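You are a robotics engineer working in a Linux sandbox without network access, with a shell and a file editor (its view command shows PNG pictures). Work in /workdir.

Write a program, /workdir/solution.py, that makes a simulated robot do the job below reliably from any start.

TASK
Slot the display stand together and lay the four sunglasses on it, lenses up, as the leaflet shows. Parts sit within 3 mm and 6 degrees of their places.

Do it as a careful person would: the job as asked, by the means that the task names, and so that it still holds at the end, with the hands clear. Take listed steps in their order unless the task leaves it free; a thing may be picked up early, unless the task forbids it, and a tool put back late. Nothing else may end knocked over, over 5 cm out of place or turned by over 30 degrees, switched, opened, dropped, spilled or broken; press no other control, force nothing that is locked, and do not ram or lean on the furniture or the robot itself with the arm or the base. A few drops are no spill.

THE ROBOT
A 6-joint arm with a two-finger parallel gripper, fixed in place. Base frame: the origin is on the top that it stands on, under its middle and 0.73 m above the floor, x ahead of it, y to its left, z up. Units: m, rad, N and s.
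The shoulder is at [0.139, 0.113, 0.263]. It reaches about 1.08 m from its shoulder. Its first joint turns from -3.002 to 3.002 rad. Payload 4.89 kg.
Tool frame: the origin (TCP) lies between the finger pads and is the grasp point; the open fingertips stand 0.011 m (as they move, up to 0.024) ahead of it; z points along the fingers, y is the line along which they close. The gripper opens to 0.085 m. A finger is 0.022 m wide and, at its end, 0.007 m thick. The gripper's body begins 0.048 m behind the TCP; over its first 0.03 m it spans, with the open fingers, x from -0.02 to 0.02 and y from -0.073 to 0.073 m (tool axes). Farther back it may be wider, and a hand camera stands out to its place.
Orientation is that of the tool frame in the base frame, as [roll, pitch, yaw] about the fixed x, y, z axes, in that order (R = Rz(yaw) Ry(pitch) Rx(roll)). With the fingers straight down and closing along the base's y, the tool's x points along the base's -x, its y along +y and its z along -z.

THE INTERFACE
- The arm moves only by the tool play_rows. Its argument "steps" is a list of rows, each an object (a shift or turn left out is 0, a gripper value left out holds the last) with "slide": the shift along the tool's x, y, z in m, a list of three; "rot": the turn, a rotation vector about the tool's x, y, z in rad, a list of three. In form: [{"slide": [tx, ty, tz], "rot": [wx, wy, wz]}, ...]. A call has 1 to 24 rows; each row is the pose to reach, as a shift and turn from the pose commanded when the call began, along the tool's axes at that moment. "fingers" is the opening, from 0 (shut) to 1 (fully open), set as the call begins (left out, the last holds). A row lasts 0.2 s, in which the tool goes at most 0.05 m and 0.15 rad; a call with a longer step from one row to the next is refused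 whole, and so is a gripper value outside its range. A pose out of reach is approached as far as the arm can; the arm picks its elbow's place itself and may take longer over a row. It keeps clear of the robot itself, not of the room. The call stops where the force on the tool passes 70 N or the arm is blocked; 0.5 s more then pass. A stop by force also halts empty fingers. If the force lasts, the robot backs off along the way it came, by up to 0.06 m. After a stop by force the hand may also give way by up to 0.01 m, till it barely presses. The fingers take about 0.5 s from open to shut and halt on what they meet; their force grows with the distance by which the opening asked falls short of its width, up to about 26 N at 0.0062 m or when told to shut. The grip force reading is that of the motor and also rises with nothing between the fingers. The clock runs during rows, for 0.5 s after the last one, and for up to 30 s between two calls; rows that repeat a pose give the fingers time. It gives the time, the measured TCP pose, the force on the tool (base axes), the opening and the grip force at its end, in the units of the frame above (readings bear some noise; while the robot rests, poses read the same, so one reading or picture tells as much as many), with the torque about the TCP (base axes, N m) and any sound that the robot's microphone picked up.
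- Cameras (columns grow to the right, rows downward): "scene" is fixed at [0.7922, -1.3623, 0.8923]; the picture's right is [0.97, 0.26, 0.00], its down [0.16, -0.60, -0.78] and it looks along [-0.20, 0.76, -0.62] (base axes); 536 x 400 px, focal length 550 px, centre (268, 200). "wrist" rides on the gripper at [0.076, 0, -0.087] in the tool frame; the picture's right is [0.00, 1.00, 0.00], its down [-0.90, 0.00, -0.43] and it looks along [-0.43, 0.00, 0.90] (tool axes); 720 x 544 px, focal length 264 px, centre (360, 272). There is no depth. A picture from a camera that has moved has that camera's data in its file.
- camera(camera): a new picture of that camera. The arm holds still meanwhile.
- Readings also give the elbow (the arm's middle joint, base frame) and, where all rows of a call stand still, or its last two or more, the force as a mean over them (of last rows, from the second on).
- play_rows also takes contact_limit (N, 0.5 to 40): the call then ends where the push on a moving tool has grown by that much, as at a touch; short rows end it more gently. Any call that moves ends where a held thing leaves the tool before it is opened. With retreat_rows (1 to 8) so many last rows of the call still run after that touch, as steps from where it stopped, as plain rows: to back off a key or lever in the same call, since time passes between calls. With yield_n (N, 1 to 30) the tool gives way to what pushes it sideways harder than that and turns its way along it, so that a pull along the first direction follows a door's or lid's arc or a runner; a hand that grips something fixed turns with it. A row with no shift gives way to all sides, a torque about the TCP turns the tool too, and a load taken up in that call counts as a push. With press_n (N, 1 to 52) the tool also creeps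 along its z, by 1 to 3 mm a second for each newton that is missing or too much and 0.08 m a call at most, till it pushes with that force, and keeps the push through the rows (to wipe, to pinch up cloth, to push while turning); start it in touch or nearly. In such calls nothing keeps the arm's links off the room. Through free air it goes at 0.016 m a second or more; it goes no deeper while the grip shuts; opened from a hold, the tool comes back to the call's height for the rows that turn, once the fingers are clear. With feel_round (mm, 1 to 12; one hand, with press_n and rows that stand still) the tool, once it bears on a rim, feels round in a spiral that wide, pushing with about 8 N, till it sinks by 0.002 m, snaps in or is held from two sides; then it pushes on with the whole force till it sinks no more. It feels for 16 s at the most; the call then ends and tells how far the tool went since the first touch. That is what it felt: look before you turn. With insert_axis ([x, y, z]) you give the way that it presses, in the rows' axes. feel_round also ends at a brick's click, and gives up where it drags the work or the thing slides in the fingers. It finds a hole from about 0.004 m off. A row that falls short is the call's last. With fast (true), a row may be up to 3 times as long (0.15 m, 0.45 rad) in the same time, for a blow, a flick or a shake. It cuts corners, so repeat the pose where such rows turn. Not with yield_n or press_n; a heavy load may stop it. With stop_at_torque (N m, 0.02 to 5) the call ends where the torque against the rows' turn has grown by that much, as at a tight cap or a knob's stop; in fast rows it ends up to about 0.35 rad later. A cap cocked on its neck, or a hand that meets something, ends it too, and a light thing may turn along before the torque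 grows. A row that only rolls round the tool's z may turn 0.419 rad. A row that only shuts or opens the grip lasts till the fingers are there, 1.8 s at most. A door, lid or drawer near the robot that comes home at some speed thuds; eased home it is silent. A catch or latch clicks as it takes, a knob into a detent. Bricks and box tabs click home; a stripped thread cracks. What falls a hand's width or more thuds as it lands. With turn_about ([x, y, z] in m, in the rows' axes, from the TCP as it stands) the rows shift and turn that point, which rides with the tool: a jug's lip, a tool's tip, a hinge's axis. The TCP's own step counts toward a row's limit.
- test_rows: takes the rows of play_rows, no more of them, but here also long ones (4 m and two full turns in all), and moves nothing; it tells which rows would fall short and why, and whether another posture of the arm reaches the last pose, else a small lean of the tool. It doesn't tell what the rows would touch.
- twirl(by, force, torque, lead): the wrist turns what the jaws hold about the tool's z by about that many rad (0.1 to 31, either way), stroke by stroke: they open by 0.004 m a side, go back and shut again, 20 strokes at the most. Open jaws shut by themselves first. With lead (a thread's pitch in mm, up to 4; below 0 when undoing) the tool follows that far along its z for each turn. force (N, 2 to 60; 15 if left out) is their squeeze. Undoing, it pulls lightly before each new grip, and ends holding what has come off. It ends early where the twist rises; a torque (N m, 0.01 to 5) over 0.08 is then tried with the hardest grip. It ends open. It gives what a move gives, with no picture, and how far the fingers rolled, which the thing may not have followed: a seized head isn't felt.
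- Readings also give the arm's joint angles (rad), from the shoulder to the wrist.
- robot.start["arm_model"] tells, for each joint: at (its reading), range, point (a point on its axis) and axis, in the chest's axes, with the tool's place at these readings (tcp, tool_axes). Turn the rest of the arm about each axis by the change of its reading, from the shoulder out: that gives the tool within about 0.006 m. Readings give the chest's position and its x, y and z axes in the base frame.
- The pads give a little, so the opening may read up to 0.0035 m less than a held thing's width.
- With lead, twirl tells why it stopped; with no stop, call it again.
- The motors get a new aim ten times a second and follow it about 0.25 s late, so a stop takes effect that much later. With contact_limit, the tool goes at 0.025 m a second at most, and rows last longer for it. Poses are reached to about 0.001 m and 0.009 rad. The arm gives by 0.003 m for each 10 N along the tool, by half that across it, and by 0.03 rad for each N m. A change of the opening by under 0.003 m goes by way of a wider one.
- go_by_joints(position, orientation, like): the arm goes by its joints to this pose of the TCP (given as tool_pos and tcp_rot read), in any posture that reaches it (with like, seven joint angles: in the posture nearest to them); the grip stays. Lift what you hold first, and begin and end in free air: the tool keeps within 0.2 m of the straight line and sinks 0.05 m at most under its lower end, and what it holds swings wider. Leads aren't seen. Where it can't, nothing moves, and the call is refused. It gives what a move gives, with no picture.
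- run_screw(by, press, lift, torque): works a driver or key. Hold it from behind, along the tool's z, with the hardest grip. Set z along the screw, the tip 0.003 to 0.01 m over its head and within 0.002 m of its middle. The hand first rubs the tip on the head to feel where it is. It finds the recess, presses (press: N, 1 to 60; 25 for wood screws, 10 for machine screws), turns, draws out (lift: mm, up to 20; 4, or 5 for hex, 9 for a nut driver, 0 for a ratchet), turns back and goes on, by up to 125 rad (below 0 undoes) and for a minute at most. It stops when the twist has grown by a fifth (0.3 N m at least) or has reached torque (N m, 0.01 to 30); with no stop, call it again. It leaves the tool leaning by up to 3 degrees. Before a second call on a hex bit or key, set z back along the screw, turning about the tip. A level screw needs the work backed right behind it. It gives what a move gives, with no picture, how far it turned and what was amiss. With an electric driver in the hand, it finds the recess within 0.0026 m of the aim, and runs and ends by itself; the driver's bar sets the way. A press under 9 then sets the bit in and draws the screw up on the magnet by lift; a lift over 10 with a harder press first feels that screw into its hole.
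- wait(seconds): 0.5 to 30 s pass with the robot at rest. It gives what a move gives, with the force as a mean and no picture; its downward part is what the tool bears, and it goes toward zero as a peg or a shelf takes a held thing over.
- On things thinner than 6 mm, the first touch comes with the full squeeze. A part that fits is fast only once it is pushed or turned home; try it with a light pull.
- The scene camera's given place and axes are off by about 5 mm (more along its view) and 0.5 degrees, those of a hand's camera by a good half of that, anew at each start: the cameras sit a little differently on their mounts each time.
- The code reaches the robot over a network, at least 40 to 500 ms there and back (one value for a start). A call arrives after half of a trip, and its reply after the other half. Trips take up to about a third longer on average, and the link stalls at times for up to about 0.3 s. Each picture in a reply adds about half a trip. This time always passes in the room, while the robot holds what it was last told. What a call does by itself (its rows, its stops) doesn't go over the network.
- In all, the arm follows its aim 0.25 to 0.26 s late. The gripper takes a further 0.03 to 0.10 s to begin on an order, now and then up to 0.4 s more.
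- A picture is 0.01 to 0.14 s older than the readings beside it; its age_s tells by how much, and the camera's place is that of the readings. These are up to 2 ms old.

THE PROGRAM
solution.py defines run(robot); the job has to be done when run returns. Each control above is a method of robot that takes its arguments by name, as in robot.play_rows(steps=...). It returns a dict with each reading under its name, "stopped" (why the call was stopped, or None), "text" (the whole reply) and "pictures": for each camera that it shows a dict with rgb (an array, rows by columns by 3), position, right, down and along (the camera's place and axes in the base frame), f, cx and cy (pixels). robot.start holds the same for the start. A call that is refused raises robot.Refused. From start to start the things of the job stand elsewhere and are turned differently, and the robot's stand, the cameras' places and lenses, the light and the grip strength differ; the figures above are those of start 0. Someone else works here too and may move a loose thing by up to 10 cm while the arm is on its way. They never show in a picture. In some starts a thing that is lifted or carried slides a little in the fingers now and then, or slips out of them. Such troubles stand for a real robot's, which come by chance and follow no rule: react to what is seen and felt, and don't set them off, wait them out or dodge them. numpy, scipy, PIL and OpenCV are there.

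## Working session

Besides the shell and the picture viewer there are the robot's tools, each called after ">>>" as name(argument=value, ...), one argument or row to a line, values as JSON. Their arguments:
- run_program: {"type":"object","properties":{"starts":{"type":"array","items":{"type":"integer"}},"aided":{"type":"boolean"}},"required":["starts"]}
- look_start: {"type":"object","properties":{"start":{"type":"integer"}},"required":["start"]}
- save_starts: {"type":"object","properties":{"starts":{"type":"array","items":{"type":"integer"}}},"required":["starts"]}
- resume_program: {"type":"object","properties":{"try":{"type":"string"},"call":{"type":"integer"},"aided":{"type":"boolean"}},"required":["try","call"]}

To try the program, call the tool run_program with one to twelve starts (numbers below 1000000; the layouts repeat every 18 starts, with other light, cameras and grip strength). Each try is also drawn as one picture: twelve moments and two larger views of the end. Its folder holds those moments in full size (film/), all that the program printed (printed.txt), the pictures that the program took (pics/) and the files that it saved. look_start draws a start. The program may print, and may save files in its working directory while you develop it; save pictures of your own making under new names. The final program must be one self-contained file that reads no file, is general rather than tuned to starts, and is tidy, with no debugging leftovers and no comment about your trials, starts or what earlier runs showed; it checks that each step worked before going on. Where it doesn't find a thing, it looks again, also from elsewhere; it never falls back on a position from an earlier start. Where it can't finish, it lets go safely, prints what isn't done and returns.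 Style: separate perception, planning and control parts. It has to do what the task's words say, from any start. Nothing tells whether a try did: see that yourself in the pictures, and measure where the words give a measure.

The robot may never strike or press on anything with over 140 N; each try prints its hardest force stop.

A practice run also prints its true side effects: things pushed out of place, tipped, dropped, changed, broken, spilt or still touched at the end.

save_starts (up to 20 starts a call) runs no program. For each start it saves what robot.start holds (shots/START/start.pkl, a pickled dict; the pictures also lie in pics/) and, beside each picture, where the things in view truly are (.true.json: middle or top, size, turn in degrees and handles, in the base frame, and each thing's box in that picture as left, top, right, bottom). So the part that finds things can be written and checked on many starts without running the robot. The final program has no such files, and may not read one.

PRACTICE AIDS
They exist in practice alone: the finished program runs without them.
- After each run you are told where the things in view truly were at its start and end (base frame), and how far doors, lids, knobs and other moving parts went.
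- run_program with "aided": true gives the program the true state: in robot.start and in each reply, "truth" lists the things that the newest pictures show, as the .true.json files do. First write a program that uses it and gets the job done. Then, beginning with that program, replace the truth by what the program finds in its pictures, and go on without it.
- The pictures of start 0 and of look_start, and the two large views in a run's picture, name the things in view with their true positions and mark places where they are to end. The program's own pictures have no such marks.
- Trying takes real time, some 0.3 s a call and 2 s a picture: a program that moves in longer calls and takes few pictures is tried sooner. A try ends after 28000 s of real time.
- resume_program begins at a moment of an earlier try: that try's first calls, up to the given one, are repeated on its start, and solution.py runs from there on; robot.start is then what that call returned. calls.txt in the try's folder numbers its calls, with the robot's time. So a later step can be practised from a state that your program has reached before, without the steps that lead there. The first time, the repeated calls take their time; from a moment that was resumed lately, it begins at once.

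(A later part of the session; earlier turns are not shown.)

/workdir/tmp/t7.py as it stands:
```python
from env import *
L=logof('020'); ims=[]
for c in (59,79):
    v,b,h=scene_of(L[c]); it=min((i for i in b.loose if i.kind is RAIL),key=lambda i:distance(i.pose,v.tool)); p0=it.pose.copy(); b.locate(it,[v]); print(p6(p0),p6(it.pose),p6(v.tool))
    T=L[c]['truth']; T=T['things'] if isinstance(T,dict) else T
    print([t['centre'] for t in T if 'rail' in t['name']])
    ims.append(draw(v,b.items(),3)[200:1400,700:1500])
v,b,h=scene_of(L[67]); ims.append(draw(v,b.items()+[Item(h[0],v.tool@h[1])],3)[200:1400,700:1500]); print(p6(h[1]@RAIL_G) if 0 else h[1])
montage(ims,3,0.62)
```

View /workdir/tmp/a.png

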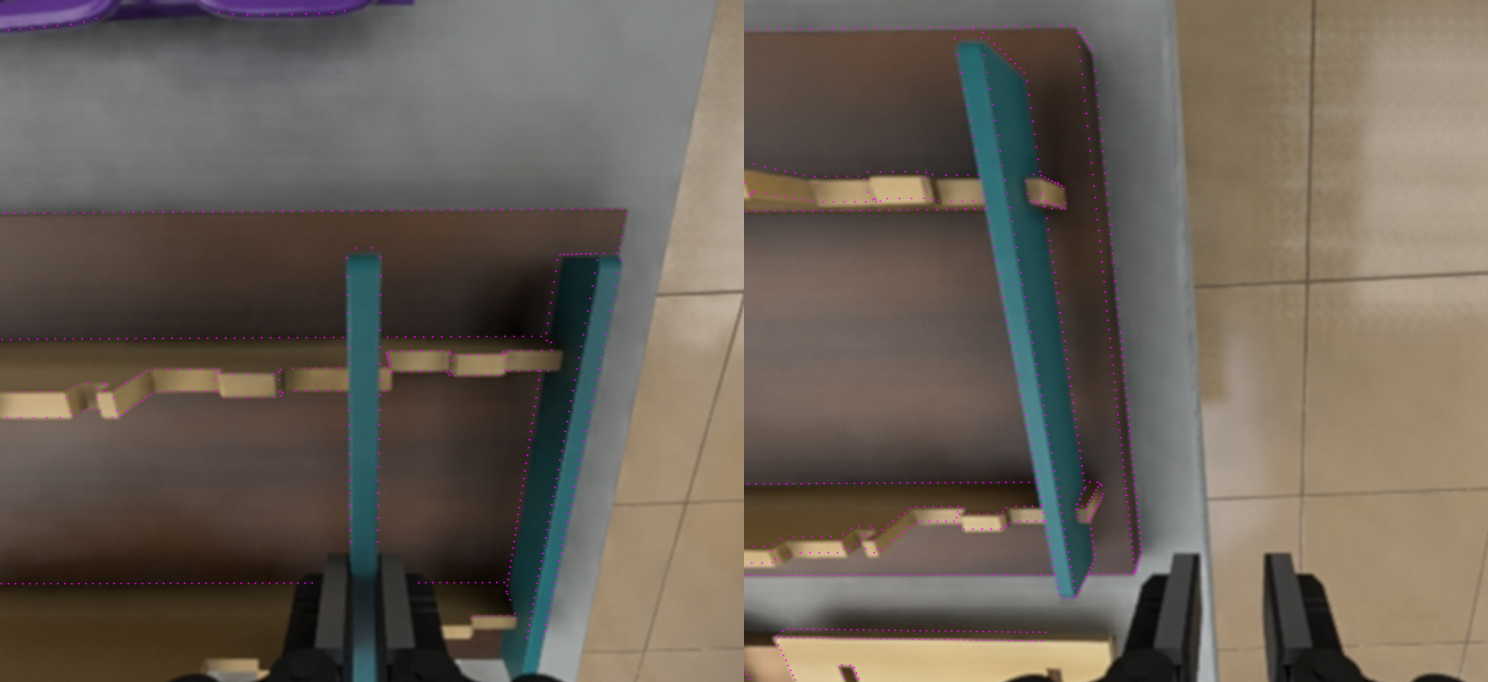

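```bash
cd /workdir/tmp; sed -i '/truth/d;/centre/d' t7.py; python3 t7.py
```

```text
[ 531.86 -670.65   18.     -0.     -0.     -9.15] [ 532.25 -671.04   17.93    0.45    0.08   -6.36] [  532.21  -668.92   109.32   -15.39 -3140.57    -0.59]
[ 531.45 -706.42   18.      0.      0.     -7.86] [ 532.02 -707.13   17.92   -0.1     0.09  -11.48] [  531.69  -707.14   109.31   -15.81 -3139.14    -2.25]
[[-1.    0.   -0.   -0.05]
 [ 0.    1.    0.    0.  ]
 [ 0.    0.   -1.   26.57]
 [ 0.    0.    0.    1.  ]]
```

View /workdir/tmp/a.png

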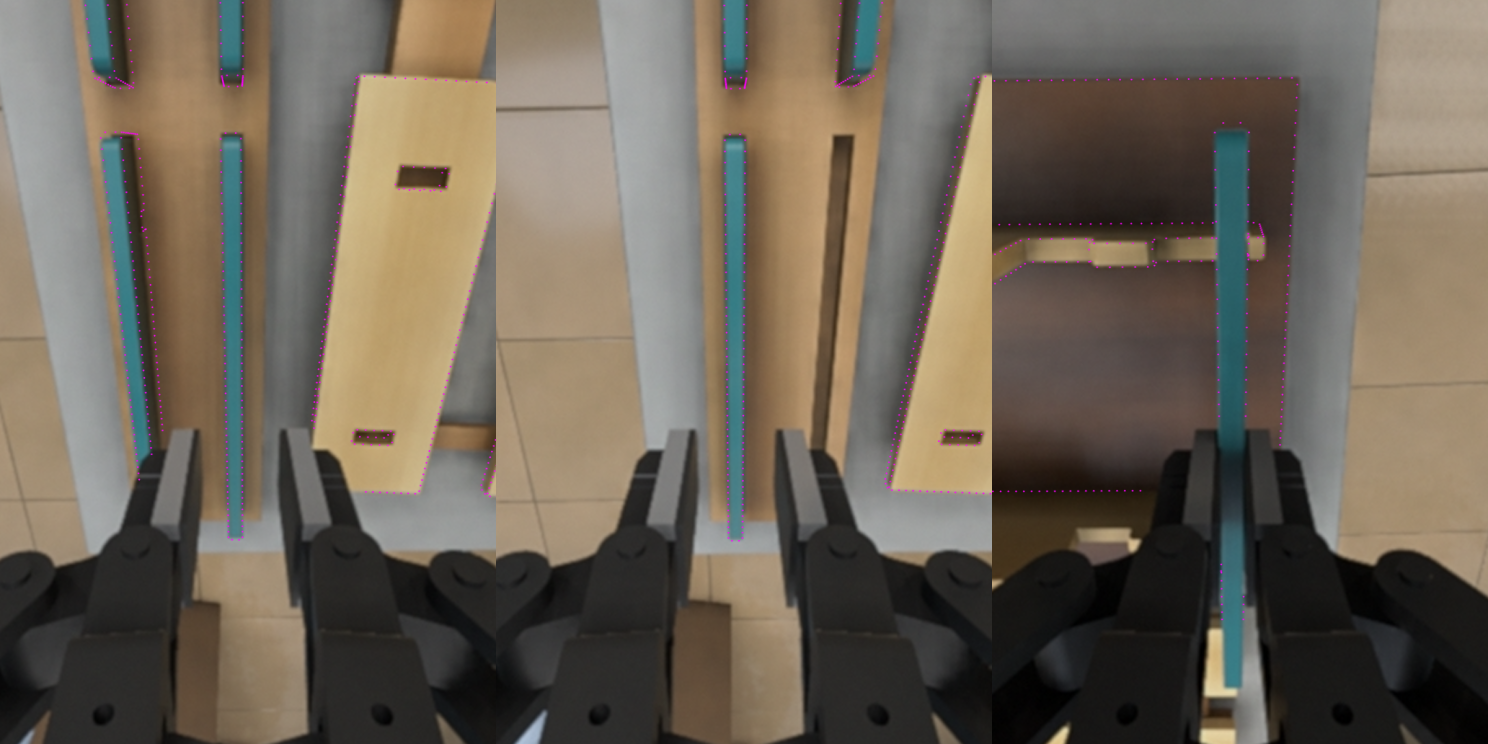

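```bash
cd /workdir; ls tmp tmp/src; wc -l tmp/src/*; cat tmp/build.py; cat tmp/src/a_geometry.py
```

```text
tmp:
_all.py
a.png
arm0.py
arm1.py
arm2.py
b.png
build.py
cal.pkl
cal0.pkl
collect1.py
data.py
e1.py
e2.py
e3.py
e4.py
env.py
fit0.py
lib.py
m1.py
m2.py
m3.py
o1.txt
o2.txt
ov.py
p1.py
rect.py
scenes0.png
scenes1.png
show.py
src
t1.py
t2.py
t3.py
t4.py
t5.py
t6.py
t7.py

tmp/src:
a_geometry.py
b_perception.py
c_bench.py
d_planning.py
e_control.py
f_job.py
z_dev.py
  287 tmp/src/a_geometry.py
  316 tmp/src/b_perception.py
  134 tmp/src/c_bench.py
  123 tmp/src/d_planning.py
  221 tmp/src/e_control.py
    7 tmp/src/f_job.py
   78 tmp/src/z_dev.py
 1166 total
"""build.py [dev | experiment-file [run-folder seat-name]]"""
import glob,sys,pickle,base64
def source(dev=False):
    return ''.join(open(f).read() for f in sorted(glob.glob('/workdir/tmp/src/[a-y]_*.py'))+(['/workdir/tmp/src/z_dev.py'] if dev else []))
if __name__=='__main__':
    a=sys.argv[1:]; s=source(bool(a))
    if len(a)>2:
        D=pickle.load(open(glob.glob('/workdir/runs/'+a[1]+'*/log.pkl')[0],'rb'))
        call,state=[(l['call'],l['state']) for l in D['log'] if l['call']==int(a[2])][0] if a[2].isdigit() else D['marks'][a[2]]
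        s+=f"\nimport base64\nSAVED=pickle.loads(base64.b64decode({base64.b64encode(pickle.dumps(state))!r}))\nSTATE['calls']={call}\n"; print('resume at call',call)
    if a and a[0]!='dev': s+='\n'+open(a[0]).read()
    open('/workdir/solution.py','w').write(s)
"""Slots the display stand together and lays the four sunglasses on it.

Lengths are millimetres, angles radians, and a pose is a 4x4 matrix. The stand's own frame has its origin on the
table under the middle of the base, x towards the lowest step, y across the steps and z up.
"""
import itertools

import cv2
import numpy as np
from scipy.interpolate import CubicSpline
from scipy.spatial.transform import Rotation

inv = np.linalg.inv


# ======================================================================================================================
# Geometry
# ======================================================================================================================

def frame(x=0.0, y=0.0, z=0.0, roll=0.0, pitch=0.0, yaw=0.0):
    pose = np.eye(4)
    pose[:3, :3] = Rotation.from_euler('xyz', [roll, pitch, yaw]).as_matrix()
    pose[:3, 3] = x, y, z
    return pose


def motion(twist):
    """The pose given by a shift and a rotation vector, or one for each row of them."""
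    twist = np.asarray(twist, float)
    pose = np.tile(np.eye(4), (*twist.shape[:-1], 1, 1))
    pose[..., :3, :3] = Rotation.from_rotvec(twist[..., 3:]).as_matrix()
    pose[..., :3, 3] = twist[..., :3]
    return pose


def twist_of(pose):
    return np.r_[pose[:3, 3], Rotation.from_matrix(pose[:3, :3]).as_rotvec()]


def carry(pose, points):
    return points @ pose[:3, :3].T + pose[:3, 3]


def heading(pose):
    return np.arctan2(pose[1, 0], pose[0, 0])


def raised(pose, height):
    return frame(z=height) @ pose


def wrapped(angle, about=0.0):
    return (angle - about + np.pi) % (2 * np.pi) - np.pi + about


def distance(a, b):
    return np.linalg.norm(a[:3, 3] - b[:3, 3])


def box(x, y, z):
    """A box as its lowest and highest corner. A single number stands for a span of that size about zero."""
    return np.array([sorted(s) if np.ndim(s) else (-s / 2, s / 2) for s in (x, y, z)], float).T


def span(middle, size):
    return middle - size / 2, middle + size / 2


def corners(block):
    return np.array(list(itertools.product(*block.T)))


def ticks(low, high, spacing, margin):
    margin = min(margin, 0.4 * (high - low))
    return np.linspace(low + margin, high - margin, max(2, int((high - low - 2 * margin) / spacing) + 1))


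class Solid:
    """Disjoint blocks with disjoint pockets cut into them."""

    def __init__(self, blocks, pockets=()):
        self.blocks = np.array(blocks)
        self.boxes = np.array([*blocks, *pockets])
        self.signs = np.r_[np.ones(len(blocks)), -np.ones(len(pockets))]
        self.bounds = np.array([self.blocks[:, 0].min(0), self.blocks[:, 1].max(0)])

    def contains(self, points):
        points = points[:, None]
        return ((points > self.boxes[:, 0]) & (points < self.boxes[:, 1])).all(2) @ self.signs > 0

    def thickness_between(self, eye, points):
        """How much material lies on the straight way from the eye to each point."""
        rays = points - eye
        bounds = (self.boxes - eye)[None] / np.where(abs(rays) < 1e-9, 1e-9, rays)[:, None, None]
        enter, leave = bounds.min(2).max(2).clip(0, 1), bounds.max(2).min(2).clip(0, 1)
        return (leave - enter).clip(0) @ self.signs * np.linalg.norm(rays, axis=1)

    def gap_to(self, points):
        """The least distance of the points from the blocks, negative inside."""
        outside = np.maximum(self.blocks[:, 0] - points[:, None], points[:, None] - self.blocks[:, 1])
        return (np.linalg.norm(outside.clip(0), axis=2) + outside.max(2).clip(None, 0)).min()

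    def edge_points(self, spacing=3.0):
        """Points on the edges as rows of (place, direction, normal of one face, normal of the other)."""
        rows, unit = [], np.eye(3)
        quadrants = list(itertools.product((-1, 1), repeat=2))
        for block, axis, (i, j) in itertools.product(self.boxes, range(3), itertools.product((0, 1), repeat=2)):
            a, b = (axis + 1) % 3, (axis + 2) % 3
            places = (ticks(*block[:, axis], spacing, 1.5)[:, None] * unit[axis]
                      + block[i, a] * unit[a] + block[j, b] * unit[b])
            filled = np.array([self.contains(places + 0.01 * (s * unit[a] + t * unit[b])) for s, t in quadrants]).T
            for place, around in zip(places, filled):
                if around.sum() == 1:
                    s, t = quadrants[around.argmax()]
                    rows.append((place, unit[axis], -s * unit[a], -t * unit[b]))
        return np.array(rows)

    def face_points(self, spacing=8.0, margin=2.5):
        """Points on the faces as rows of (place, normal)."""
        rows = []
        for block, axis, side in itertools.product(self.blocks, range(3), (0, 1)):
            normal = np.eye(3)[axis] * (2 * side - 1)
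            axes = [[block[side, k]] if k == axis else ticks(*block[:, k], spacing, margin) for k in range(3)]
            places = np.array(list(itertools.product(*axes)))
            bare = self.contains(places - 0.01 * normal) & ~self.contains(places + 0.01 * normal)
            rows += [(place, normal) for place in places[bare]]
        return np.array(rows)

    def surface(self):
        return np.vstack([self.edge_points(5.0)[:, 0], self.face_points()[:, 0]])


class Shape:
    """What a thing looks like: its bodies as (solid, place) pairs, its edges, and patches of known colour."""

    def __init__(self, bodies, edges, patches):
        self.bodies, self.edges, self.patches = bodies, edges, patches

    @classmethod
    def plain(cls, solid, colour):
        return cls([(solid, np.eye(4))], solid.edge_points(), {colour: solid.face_points()})

    @classmethod
    def join(cls, shapes):
        colours = {colour for shape in shapes for colour in shape.patches}
        return cls([body for shape in shapes for body in shape.bodies], np.vstack([shape.edges for shape in shapes]),
                   {c: np.vstack([shape.patches[c] for shape in shapes if c in shape.patches]) for c in colours})

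    def bodies_at(self, pose):
        return [(solid, pose @ place) for solid, place in self.bodies]

    def at(self, pose):
        def moved(rows):
            rows = rows @ pose[:3, :3].T
            rows[:, 0] += pose[:3, 3]
            return rows

        return Shape(self.bodies_at(pose), moved(self.edges),
                     {colour: moved(rows) for colour, rows in self.patches.items()})


# ======================================================================================================================
# The kit
# ======================================================================================================================

STEPS = range(4)
STEP_DEPTH, STEP_RISE, LOWEST_STEP = 63.0, 22.0, 38.0
BASE_TOP, POCKET_FLOOR = 18.0, 4.0
CHEEK_X, CHEEK_Y, POST_X, POST_Y = 9.8, 50.0, -133.3, 72.0
NOTCH_X, TAB_X = 120.5, 91.4


def step_top(step):
    return LOWEST_STEP + STEP_RISE * step


def base_shape():
    depth = POCKET_FLOOR, BASE_TOP
    grooves = [box(span(CHEEK_X, 257.4), span(side * CHEEK_Y, 6.8), depth) for side in (-1, 1)]
    holes = [box(span(POST_X, 14.8), span(side * POST_Y, 14.8), depth) for side in (-1, 1)]
    return Shape.plain(Solid([box(296, 180, (0, BASE_TOP))], grooves + holes), 'walnut')


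def cheek_shape():
    blocks, notches = [], []
    for step in STEPS:
        back, top = STEP_DEPTH * step, step_top(step) - 57
        blocks.append(box((127.8 - back, -128 if step == 3 else 127.8 - back - STEP_DEPTH), 6, (-53, top)))
        blocks.append(box(span(TAB_X - back, 16), 6, (top, top + 6)))
        notches.append(box(span(NOTCH_X - back, 6.8), 6, (top - 7, top)))
    return Shape.plain(Solid(blocks, notches), 'birch')


def sign_shape():
    solid = Solid([box(190, 4, 100)], [box(span(side * POST_Y, 14.8), 4, (-50, -41)) for side in (-1, 1)])
    faces = solid.face_points()
    beside_mirror = (abs(faces[:, 0, 0]) > 66) | (faces[:, 0, 2] > 46)
    return Shape([(solid, np.eye(4))], solid.edge_points(), {'teal': faces[beside_mirror]})


def glasses_shape(colour):
    """Folded sunglasses at rest on the plane z = 0, lenses up: x along the frame, y from the brow to the nose."""
    lens = np.array([(11, -5), (11.5, 3.2), (15.4, 11.3), (24.8, 15.3), (38.6, 15.6), (51.8, 11.9), (56.8, 0.9),
                     (56.5, -7.5), (52.3, -11.2), (42, -12.6), (28, -12.5), (15.6, -11.3)])
    rim = np.array([(7, -6.1), (8.9, 3.9), (13.7, 13.2), (24.4, 17.5), (38.9, 17.8), (53.2, 13.7), (59.4, 1.5),
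                    (60.5, -8.9), (54.2, -16.3), (42.3, -18.3), (27.7, -18.3), (13.4, -16.2)])

    def both_sides(outline, at):
        x, y = CubicSpline(np.arange(13), np.vstack([outline, outline[:1]]), bc_type='periodic')(at).T
        return np.vstack([np.c_[side * x, y, 7.9 - 2.5 * (x / 50) ** 2] for side in (-1, 1)])

    def facing_up(*columns):
        return np.stack([*columns, np.tile((0.0, 0.0, 1.0), (len(columns[0]), 1))], 1)

    around, brow = np.arange(0, 12, 0.25), np.arange(8.25, 11, 0.25)
    places, ahead = (np.vstack([both_sides(lens, around + d), both_sides(rim, brow + d)]) for d in (0, 0.01))
    tangents = (ahead - places) / np.linalg.norm(ahead - places, axis=1, keepdims=True)
    band = both_sides((lens + rim) / 2, np.r_[around[::3], brow]) + (0, 0, 1)
    glass = both_sides(0.7 * lens + 0.3 * lens.mean(0), around[::4])
    solid = Solid([box(137, (-18, -6), (-11, 4)), box(118, (-6, 17.5), (-9, 4))])
    shape = Shape([(solid, np.eye(4))], facing_up(places, tangents, facing_up(places)[:, 1]),
                  {colour: facing_up(band), 'black': facing_up(glass)})
    return shape.at(frame(z=13, pitch=-0.075))


def rail_shape():
    notches = [box(span(side * CHEEK_Y, 6.8), 6, (-14, -7)) for side in (-1, 1)]
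    return Shape.plain(Solid([box(156, 6, 28)], notches), 'teal')


def board_shape():
    slots = [box(span(side * CHEEK_Y, 7), 17, 6) for side in (-1, 1)]
    return Shape.plain(Solid([box(156, 50, 6)], slots), 'birch')


def post_shape():
    return Shape.plain(Solid([box(14, 14, 145)], [box(4.8, 14, (54.5, 72.5))]), 'walnut')


class Kind:
    """A sort of part.

    It waits with its origin at rest_height, is held at grip_point across a width along its y axis, and sinks by
    joint_depth when it is slotted in. A reversible part looks the same after half a turn about its z axis.
    """

    def __init__(self, name, shape, rest_height=0.0, grip_point=(0, 0, 0), width=0.0, joint_depth=0.0,
                 reversible=False, in_holder=False):
        self.name, self.shape, self.rest_height = name, shape, rest_height
        self.grip_point, self.width, self.joint_depth = grip_point, width, joint_depth
        self.reversible, self.in_holder = reversible, in_holder
        self.points = np.vstack([carry(place, solid.surface()) for solid, place in shape.bodies])


BASE = Kind('base', base_shape())
CHEEK = Kind('cheek', cheek_shape(), 57, (-26, 0, 32), 6, 14, in_holder=True)
RAIL = Kind('rail', rail_shape(), 18, (0, 0, 27), 6, 14, reversible=True, in_holder=True)
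BOARD = Kind('board', board_shape(), 15, (76, 0, 15.5), 50, 16, reversible=True)
POST = Kind('post', post_shape(), 74.5, (0, 0, 62), 14, 14, reversible=True, in_holder=True)
SIGN = Kind('sign', sign_shape(), 54, (0, 0, 42), 4, 27, reversible=True, in_holder=True)
GLASSES = [Kind(f'{colour} sunglasses', glasses_shape(colour), width=36, joint_depth=10)
           for colour in ('white', 'green', 'purple', 'yellow')]


class Seat:
    """Where a part belongs in the stand's frame, and the seats of the two parts that it is slotted onto."""

    def __init__(self, name, kind, place, supports=()):
        self.name, self.kind, self.place, self.supports = name, kind, place, supports


def leaflet_seats():
    """All seats, in the order of the leaflet."""
    def across(x, step, height):
        return frame(CHEEK_X + x - STEP_DEPTH * step, 0, step_top(step) + height, yaw=-np.pi / 2)

    sides = ('first', 1), ('second', -1)
    cheeks = [Seat(f'{name} cheek', CHEEK, frame(CHEEK_X, side * CHEEK_Y, 57)) for name, side in sides]
    rails = [Seat(f'rail of step {step + 1}', RAIL, across(NOTCH_X, step, 0), cheeks) for step in STEPS]
    boards = [Seat(f'board of step {step + 1}', BOARD, across(TAB_X, step, 3), cheeks) for step in STEPS]
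    posts = [Seat(f'{name} post', POST, frame(POST_X, side * POST_Y, 76.5)) for name, side in sides]
    sign = Seat('sign', SIGN, frame(POST_X, 0, 172, yaw=-np.pi / 2), posts)
    glasses = [Seat(kind.name, kind, across(TAB_X - 1.5, step, 6)) for step, kind in enumerate(GLASSES)]
    return [*cheeks, *rails, *boards, *posts, sign, *glasses]


SEATS = leaflet_seats()
```

```bash
cd /workdir; cat tmp/src/b_perception.py
```

```text
# ======================================================================================================================
# Perception
# ======================================================================================================================

NOMINAL_MOUNT = np.array([[0, -0.9028, -0.43, 76.4], [1, 0, 0, 0], [0, -0.43, 0.9028, -87.8], [0, 0, 0, 1]])

# Ranges of log(red / green), log(blue / green) and log brightness, all relative to the grey table.
COLOURS = {
    'walnut': ((0.15, 0.38), (-0.33, -0.04), (-1.1, 0.0)),
    'birch': ((-0.06, 0.2), (-0.45, -0.12), (-0.4, 1.2)),
    'teal': ((-1.1, -0.22), (-0.1, 0.12), (-1.3, 0.5)),
    'black': ((-0.12, 0.1), (-0.06, 0.22), (-3.0, -0.7)),
    'white': ((-0.06, 0.06), (-0.06, 0.06), (0.25, 1.5)),
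    'green': ((-1.2, -0.3), (-0.7, -0.2), (-0.6, 0.6)),
    'purple': ((0.1, 0.6), (0.3, 1.1), (-0.6, 0.7)),
    'yellow': ((0.08, 0.36), (-2.0, -0.62), (-0.5, 1.2)),
}


def finger_reach(opening):
    """How far the fingertips stand ahead of the tool's origin."""
    return np.sqrt(57.5 ** 2 - (opening / 2 - 5.7) ** 2) - 33.0


def hand_solid(opening):
    tip, half = finger_reach(opening), opening / 2
    blocks = [box(40, 2 * max(67, half + 32), (tip - 102, tip - 66)), box(76, 90, (tip - 220, tip - 102)),
              box((38, 100), 50, (-130, -70))]
    for side in (-1, 1):
        for width, inner, outer, low, high in ((22, 0, 7.5, 0, 18), (22, 0, 10, 18, 28), (24, 0, 13.5, 28, 37),
                                               (32, 0, 24, 37, 44), (34, 0, 32, 44, 54), (38, 0, 38, 54, 66)):
            blocks.append(box(width, (side * (half + inner), side * (half + outer)), (tip - high, tip - low)))
    return Solid(blocks)


class Camera:
    """What is learnt about the wrist camera on the job: how it sits on its mount, and its colour cast."""

    def __init__(self):
        self.correction = np.eye(4)
        self.cast = np.zeros(2)


class View:
    """One wrist picture, with the maps that shapes are matched against."""

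    def __init__(self, picture, opening, camera):
        self.camera = camera
        self.focal = picture['f']
        self.centre = np.array([picture['cx'], picture['cy']]) - 0.5
        self.reported = np.eye(4)
        axes = np.array([picture[name] for name in ('right', 'down', 'along')]).T
        self.reported[:3, :3] = Rotation.from_matrix(axes).as_matrix()
        self.reported[:3, 3] = 1000 * np.array(picture['position'])
        self.tool = self.reported @ inv(NOMINAL_MOUNT)
        self.hand = hand_solid(opening)
        self.image = np.asarray(picture['rgb'], np.float32)
        logs = np.log(cv2.GaussianBlur(self.image, (0, 0), 0.8) + 16)
        self.chroma = logs[..., ::2] - logs[..., 1:2]
        self.brightness = logs.max(2) - np.median(logs[:len(logs) // 2].max(2))
        self._trace_edges(logs)
        self._maps = {}

    def _trace_edges(self, logs):
        slope_x, slope_y = (cv2.Sobel(logs, cv2.CV_32F, *order) / 8 for order in ((1, 0), (0, 1)))
        noise = np.median(np.hypot(slope_x, slope_y).max(2))
        threshold = 1000 * max(0.02, 3.5 * noise)
        edges = cv2.Canny((1000 * slope_x).astype(np.int16), (1000 * slope_y).astype(np.int16), 0.6 * threshold,
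                          threshold, L2gradient=True)
        self.edge_distance, nearest = cv2.distanceTransformWithLabels(255 - edges, cv2.DIST_L2, 5,
                                                                      labelType=cv2.DIST_LABEL_PIXEL)
        doubled = ((slope_x + 1j * slope_y) ** 2).sum(2)[edges > 0]
        self.edge_angle = np.r_[0, doubled / abs(doubled)].astype(np.complex64)[nearest]

    @property
    def pose(self):
        return self.reported @ self.camera.correction

    def pixels(self, seen):
        """The pixels of points given in the camera's frame."""
        return seen[..., :2] / np.maximum(seen[..., 2:], 1.0) * self.focal + self.centre

    def project(self, points):
        return self.pixels(carry(inv(self.pose), points))

    def free_area(self):
        """Where the picture shows neither its own border nor the hand."""
        if 'free' not in self._maps:
            free = np.zeros(self.image.shape[:2], np.uint8)
            free[4:-4, 4:-4] = 1
            for block in self.hand.blocks:
                seen = carry(inv(self.pose) @ self.tool, corners(block))
                if seen[:, 2].min() > 5:
                    cv2.fillConvexPoly(free, cv2.convexHull(self.pixels(seen).astype(np.int32)), 0)
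            self._maps['free'] = cv2.erode(free, np.ones((3, 3), np.uint8)) > 0
        return self._maps['free']

    def index(self, pixels):
        rows, columns = self.image.shape[:2]
        whole = (pixels + 0.5).astype(np.int32)
        return whole[..., 1].clip(0, rows - 1), whole[..., 0].clip(0, columns - 1)

    def visible(self, points, bodies):
        """Which points show in the picture, given the (solid, pose) pairs that may hide them."""
        shown = self.free_area()[self.index(self.project(points))]
        for solid, pose in bodies:
            local = inv(pose)
            shown[shown] = solid.thickness_between(carry(local, self.pose[:3, 3]), carry(local, points[shown])) < 0.3
        return shown

    def colour_match(self, colour, slack=0):
        """For each pixel, how well one within so many pixels of it fits a named colour, from 0 to 1."""
        if (colour, slack) not in self._maps:
            if slack:
                match = cv2.dilate(self.colour_match(colour), np.ones((2 * slack + 1,) * 2, np.uint8))
            else:
                features = np.dstack([self.chroma - self.camera.cast, self.brightness])
                low, high = np.array(COLOURS[colour]).T
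                excess = np.maximum(low - features, features - high).clip(0) / (0.05, 0.05, 0.15)
                match = np.exp(-0.5 * (excess ** 2).sum(2)).astype(np.float32)
            self._maps[colour, slack] = match
        return self._maps[colour, slack]

    def nearest_edges(self, pixels, normals, reach):
        """Searches along the normals; gives the offset of the best colour step and its strength."""
        offsets = np.arange(-reach - 1, reach + 1.01, 0.25)
        profile = 0
        for aside in (-1, 0, 1):
            line = (pixels + aside * normals[:, ::-1] * (1, -1))[:, None] + normals[:, None] * offsets[:, None]
            profile = profile + cv2.remap(self.image, line.astype(np.float32), None, cv2.INTER_CUBIC) / 3
        slope = np.linalg.norm(profile[:, 4:] - profile[:, :-4], axis=2)
        before, at, after, offsets = slope[:, :-2], slope[:, 1:-1], slope[:, 2:], offsets[3:-3]
        peaks = np.where((at >= before) & (at > after), at, 0)
        best = np.arange(len(pixels)), (np.sqrt(peaks) * np.exp(-0.5 * (offsets / reach) ** 2)).argmax(1)
        fraction = 0.5 * (before - after)[best] / np.minimum((before - 2 * at + after)[best], -1e-6)
        return offsets[best[1]] + 0.25 * fraction.clip(-1, 1), peaks[best]


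def learn_colour_cast(view, area):
    """The commonest tint within an area of the grey table is the camera's cast."""
    (x0, y0), (x1, y1) = area
    points = np.array(list(itertools.product(np.arange(x0, x1, 5), np.arange(y0, y1, 5), [0])))
    tints = view.chroma[view.index(view.project(points[view.visible(points, [])]))]
    crowd = (np.linalg.norm(tints[::20, None] - tints, axis=2) < 0.04).sum(1)
    view.camera.cast = tints[np.linalg.norm(tints - tints[::20][crowd.argmax()], axis=1) < 0.06].mean(0)


class EdgeMatches:
    """The visible edge points of a posed shape, each paired with an edge in one picture."""

    def __init__(self, view, shape, pose, others, reach):
        self.view = view
        bodies = shape.bodies_at(pose) + list(others)
        points, tangents = shape.edges[:, 0], shape.edges[:, 1]
        shown = view.visible(carry(pose, points), bodies)
        pixels = view.project(carry(pose, points))
        along = view.project(carry(pose, points + 0.1 * tangents)) - pixels
        length = np.linalg.norm(along, axis=1)
        shown &= length > 0.015
        direction = abs(tangents[shown]).argmax(1)
        shares = np.bincount(direction)[direction] ** -0.5
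        self.visible, self.all_shares = shown.sum(), shares.sum()
        points, pixels = points[shown], pixels[shown]
        normals = along[shown, ::-1] * (1, -1) / length[shown, None]
        offsets, strength = view.nearest_edges(pixels, normals, reach) if shown.any() else np.zeros((2, 0))
        found = strength > 5
        self.points, self.normals, self.shares = points[found], normals[found], shares[found]
        self.targets = (pixels + normals * offsets[:, None])[found]
        self.weights = (strength[found] / 25).clip(0, 1) * (length[shown][found] * 10).clip(0, 1)

    def residuals(self, pose):
        """Pixel errors, and their derivatives by a twist of the body and by one of the camera."""
        relative = inv(self.view.pose) @ pose
        seen = carry(relative, self.points)
        errors = ((self.view.pixels(seen) - self.targets) * self.normals).sum(1)
        depth = seen[:, 2:]
        pull = np.c_[self.normals, -(self.normals * seen[:, :2]).sum(1, keepdims=True) / depth]
        pull *= self.view.focal / depth
        local = pull @ relative[:3, :3]
        return errors, np.c_[local, np.cross(self.points, local)], -np.c_[pull, np.cross(seen, pull)]


class Fit:
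    """A measured pose, with the shares of the visible edges and patches that the pictures bear out."""

    def __init__(self, pose, support, tint, visible):
        self.pose, self.support, self.tint, self.visible = pose, support, tint, visible
        self.score = support * tint if visible >= 25 else 0.0


def tint_share(shape, pose, views, others):
    """The share of the visible patches that have the right colour, for the colour that does worst."""
    placed, shares = shape.at(pose), []
    for colour, rows in placed.patches.items():
        matches = []
        for view in views:
            sight = view.pose[:3, 3] - rows[:, 0]
            points = rows[(sight * rows[:, 1]).sum(1) > 0.25 * np.linalg.norm(sight, axis=1), 0]
            points = points[view.visible(points, placed.bodies + list(others))]
            matches += list(view.colour_match(colour)[view.index(view.project(points))])
        shares.append((sum(matches) + 0.5) / (len(matches) + 1))
    return min(shares)


def refine(shape, guess, views, freedom, others=(), reaches=(3, 2, 1.5), calibrate=False):
    """Fits a shape to the edges in the views.

    The freedom tells how far the pose may be expected to lie from the guess along and about each of its axes.
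    With calibrate, the way the camera sits on its mount is fitted too.
    """
    pose, camera = guess, views[0].camera
    mount_freedom = np.repeat((5.0, 0.01), 3) if calibrate else np.zeros(6)
    prior = 1 / np.maximum(np.r_[freedom, mount_freedom], 1e-7) ** 2
    for reach in reaches:
        matches = [EdgeMatches(view, shape, pose, others, reach) for view in views]
        weights = np.concatenate([match.weights for match in matches])
        for _ in range(5):
            errors, by_body, by_camera = map(np.concatenate, zip(*(match.residuals(pose) for match in matches)))
            jacobian = np.c_[by_body, by_camera]
            weighted = jacobian.T * weights / (1 + (errors / (0.3 * reach)) ** 2)
            offset = np.r_[twist_of(inv(guess) @ pose), twist_of(camera.correction) * calibrate]
            step = -np.linalg.solve(weighted @ jacobian + np.diag(prior), weighted @ errors + prior * offset)
            pose = pose @ motion(step[:6])
            camera.correction = camera.correction @ motion(step[6:] * calibrate)
    borne_out = np.concatenate([match.shares for match in matches]) @ (abs(errors) < 1)
    support = borne_out / max(sum(match.all_shares for match in matches), 1)
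    return Fit(pose, support, tint_share(shape, pose, views, others), sum(match.visible for match in matches))


def thinned(rows, count):
    return rows[np.random.default_rng(0).permutation(len(rows))[:count]].astype(np.float32)


def seen_from(view, poses, rows):
    """Rows of a point and some directions, in the camera's frame, for each of many poses."""
    relative = (inv(view.pose) @ poses).astype(np.float32)
    turned = [rows[:, k] @ relative[:, :3, :3].transpose(0, 2, 1) for k in range(rows.shape[1])]
    turned[0] += relative[:, None, :3, 3]
    return turned


def facing(points, normals):
    return (points * normals).sum(2) < 0


def colour_scores(shape, poses, views, tolerance):
    """For each pose, about what share of the patches fall on their colour."""
    scores = np.ones(len(poses))
    for colour, rows in shape.patches.items():
        upward = rows[:, 1] @ poses[0, 2, :3]
        rows = np.vstack([thinned(rows[upward > 0.5], 14), thinned(rows[abs(upward) <= 0.5], 14)])
        total, count = 0.0, 2.0
        for view in views:
            points, normals = seen_from(view, poses, rows)
            index = view.index(view.pixels(points))
            shown = view.free_area()[index] & facing(points, normals)
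            slack = int(0.5 * tolerance * view.focal / max(np.median(points[:, 0, 2]), 80) + 0.5)
            total, count = total + (view.colour_match(colour, slack)[index] * shown).sum(1), count + shown.sum(1)
        scores = np.minimum(scores, total / count)
    return scores


def edge_scores(shape, poses, views, tolerance):
    """For each pose, about what share of the edges fall near an edge that runs their way."""
    direction = abs(shape.edges[:, 1]).argmax(1)
    rows = np.vstack([thinned(shape.edges[direction == k], 40) for k in range(3)])
    total, count = 0.0, 20.0
    for view in views:
        points, tangents, *normals = seen_from(view, poses, rows)
        index = view.index(view.pixels(points))
        shown = view.free_area()[index] & (facing(points, normals[0]) | facing(points, normals[1]))
        along = tangents[..., :2] * points[..., 2:] - points[..., :2] * tangents[..., 2:]
        across = (along[..., 1] - 1j * along[..., 0]) ** 2
        aligned = (view.edge_angle[index] * across.conj()).real / (abs(across) + 1e-6)
        slack = 0.7 + 0.5 * tolerance * view.focal / np.maximum(points[..., 2], 40)
        near = np.exp(-0.5 * (view.edge_distance[index] / slack) ** 2)
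        total, count = total + (near * aligned.clip(0) ** 2 * shown).sum(1), count + shown.sum(1)
    return total / count


def best_poses(shape, guess, views, extent, tolerance, count):
    """The best distinct poses on a grid about the guess, whose cells move the shape by about the tolerance."""
    points = shape.edges[:, 0]
    levers = [np.linalg.norm(np.delete(points, axis, 1), axis=1).max() for axis in range(3)]
    cell = tolerance / np.r_[1, 1, 1, np.multiply(levers, 0.7)]
    axes = [np.linspace(-size, size, 2 * int(np.ceil(size / step)) + 1) for size, step in zip(extent, cell)]
    twists = np.stack(np.meshgrid(*axes), -1).reshape(-1, 6)

    def scored(function, twists):
        chunks = np.array_split(twists, len(twists) // 4000 + 1)
        return np.concatenate([function(shape, guess @ motion(chunk), views, tolerance) for chunk in chunks])

    scores = scored(colour_scores, twists)
    keep = np.argsort(-scores)[:np.clip((scores > 0.4).sum(), 2000, 30000)]
    twists, scores = twists[keep], np.sqrt(scores[keep]) * scored(edge_scores, twists[keep])
    found = []
    while len(found) < count and scores.max() > 0:
        best = twists[scores.argmax()]
        found.append(guess @ motion(best))
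        scores[(abs(twists - best) < 2.5 * cell).all(1)] = 0
    return found, cell * (np.array(extent) > 0)


def search(shape, guess, views, extent, others=(), count=2, freedom=None):
    """Fits of a shape within an extent along and about the axes of a guess, the best first."""
    extent = np.array(extent, float)
    tolerance = np.clip(extent[:3].max() / 6, 1.2, 7)
    poses, cell = best_poses(shape, guess, views, extent, tolerance, count)
    fits = []
    for pose in poses:
        if tolerance > 2:
            pose, = best_poses(shape, pose, views, 1.2 * cell, tolerance / 3.5, 1)[0] or [pose]
        fits.append(refine(shape, pose, views, extent if freedom is None else freedom, others))
    return sorted(fits, key=lambda fit: -fit.score)
```

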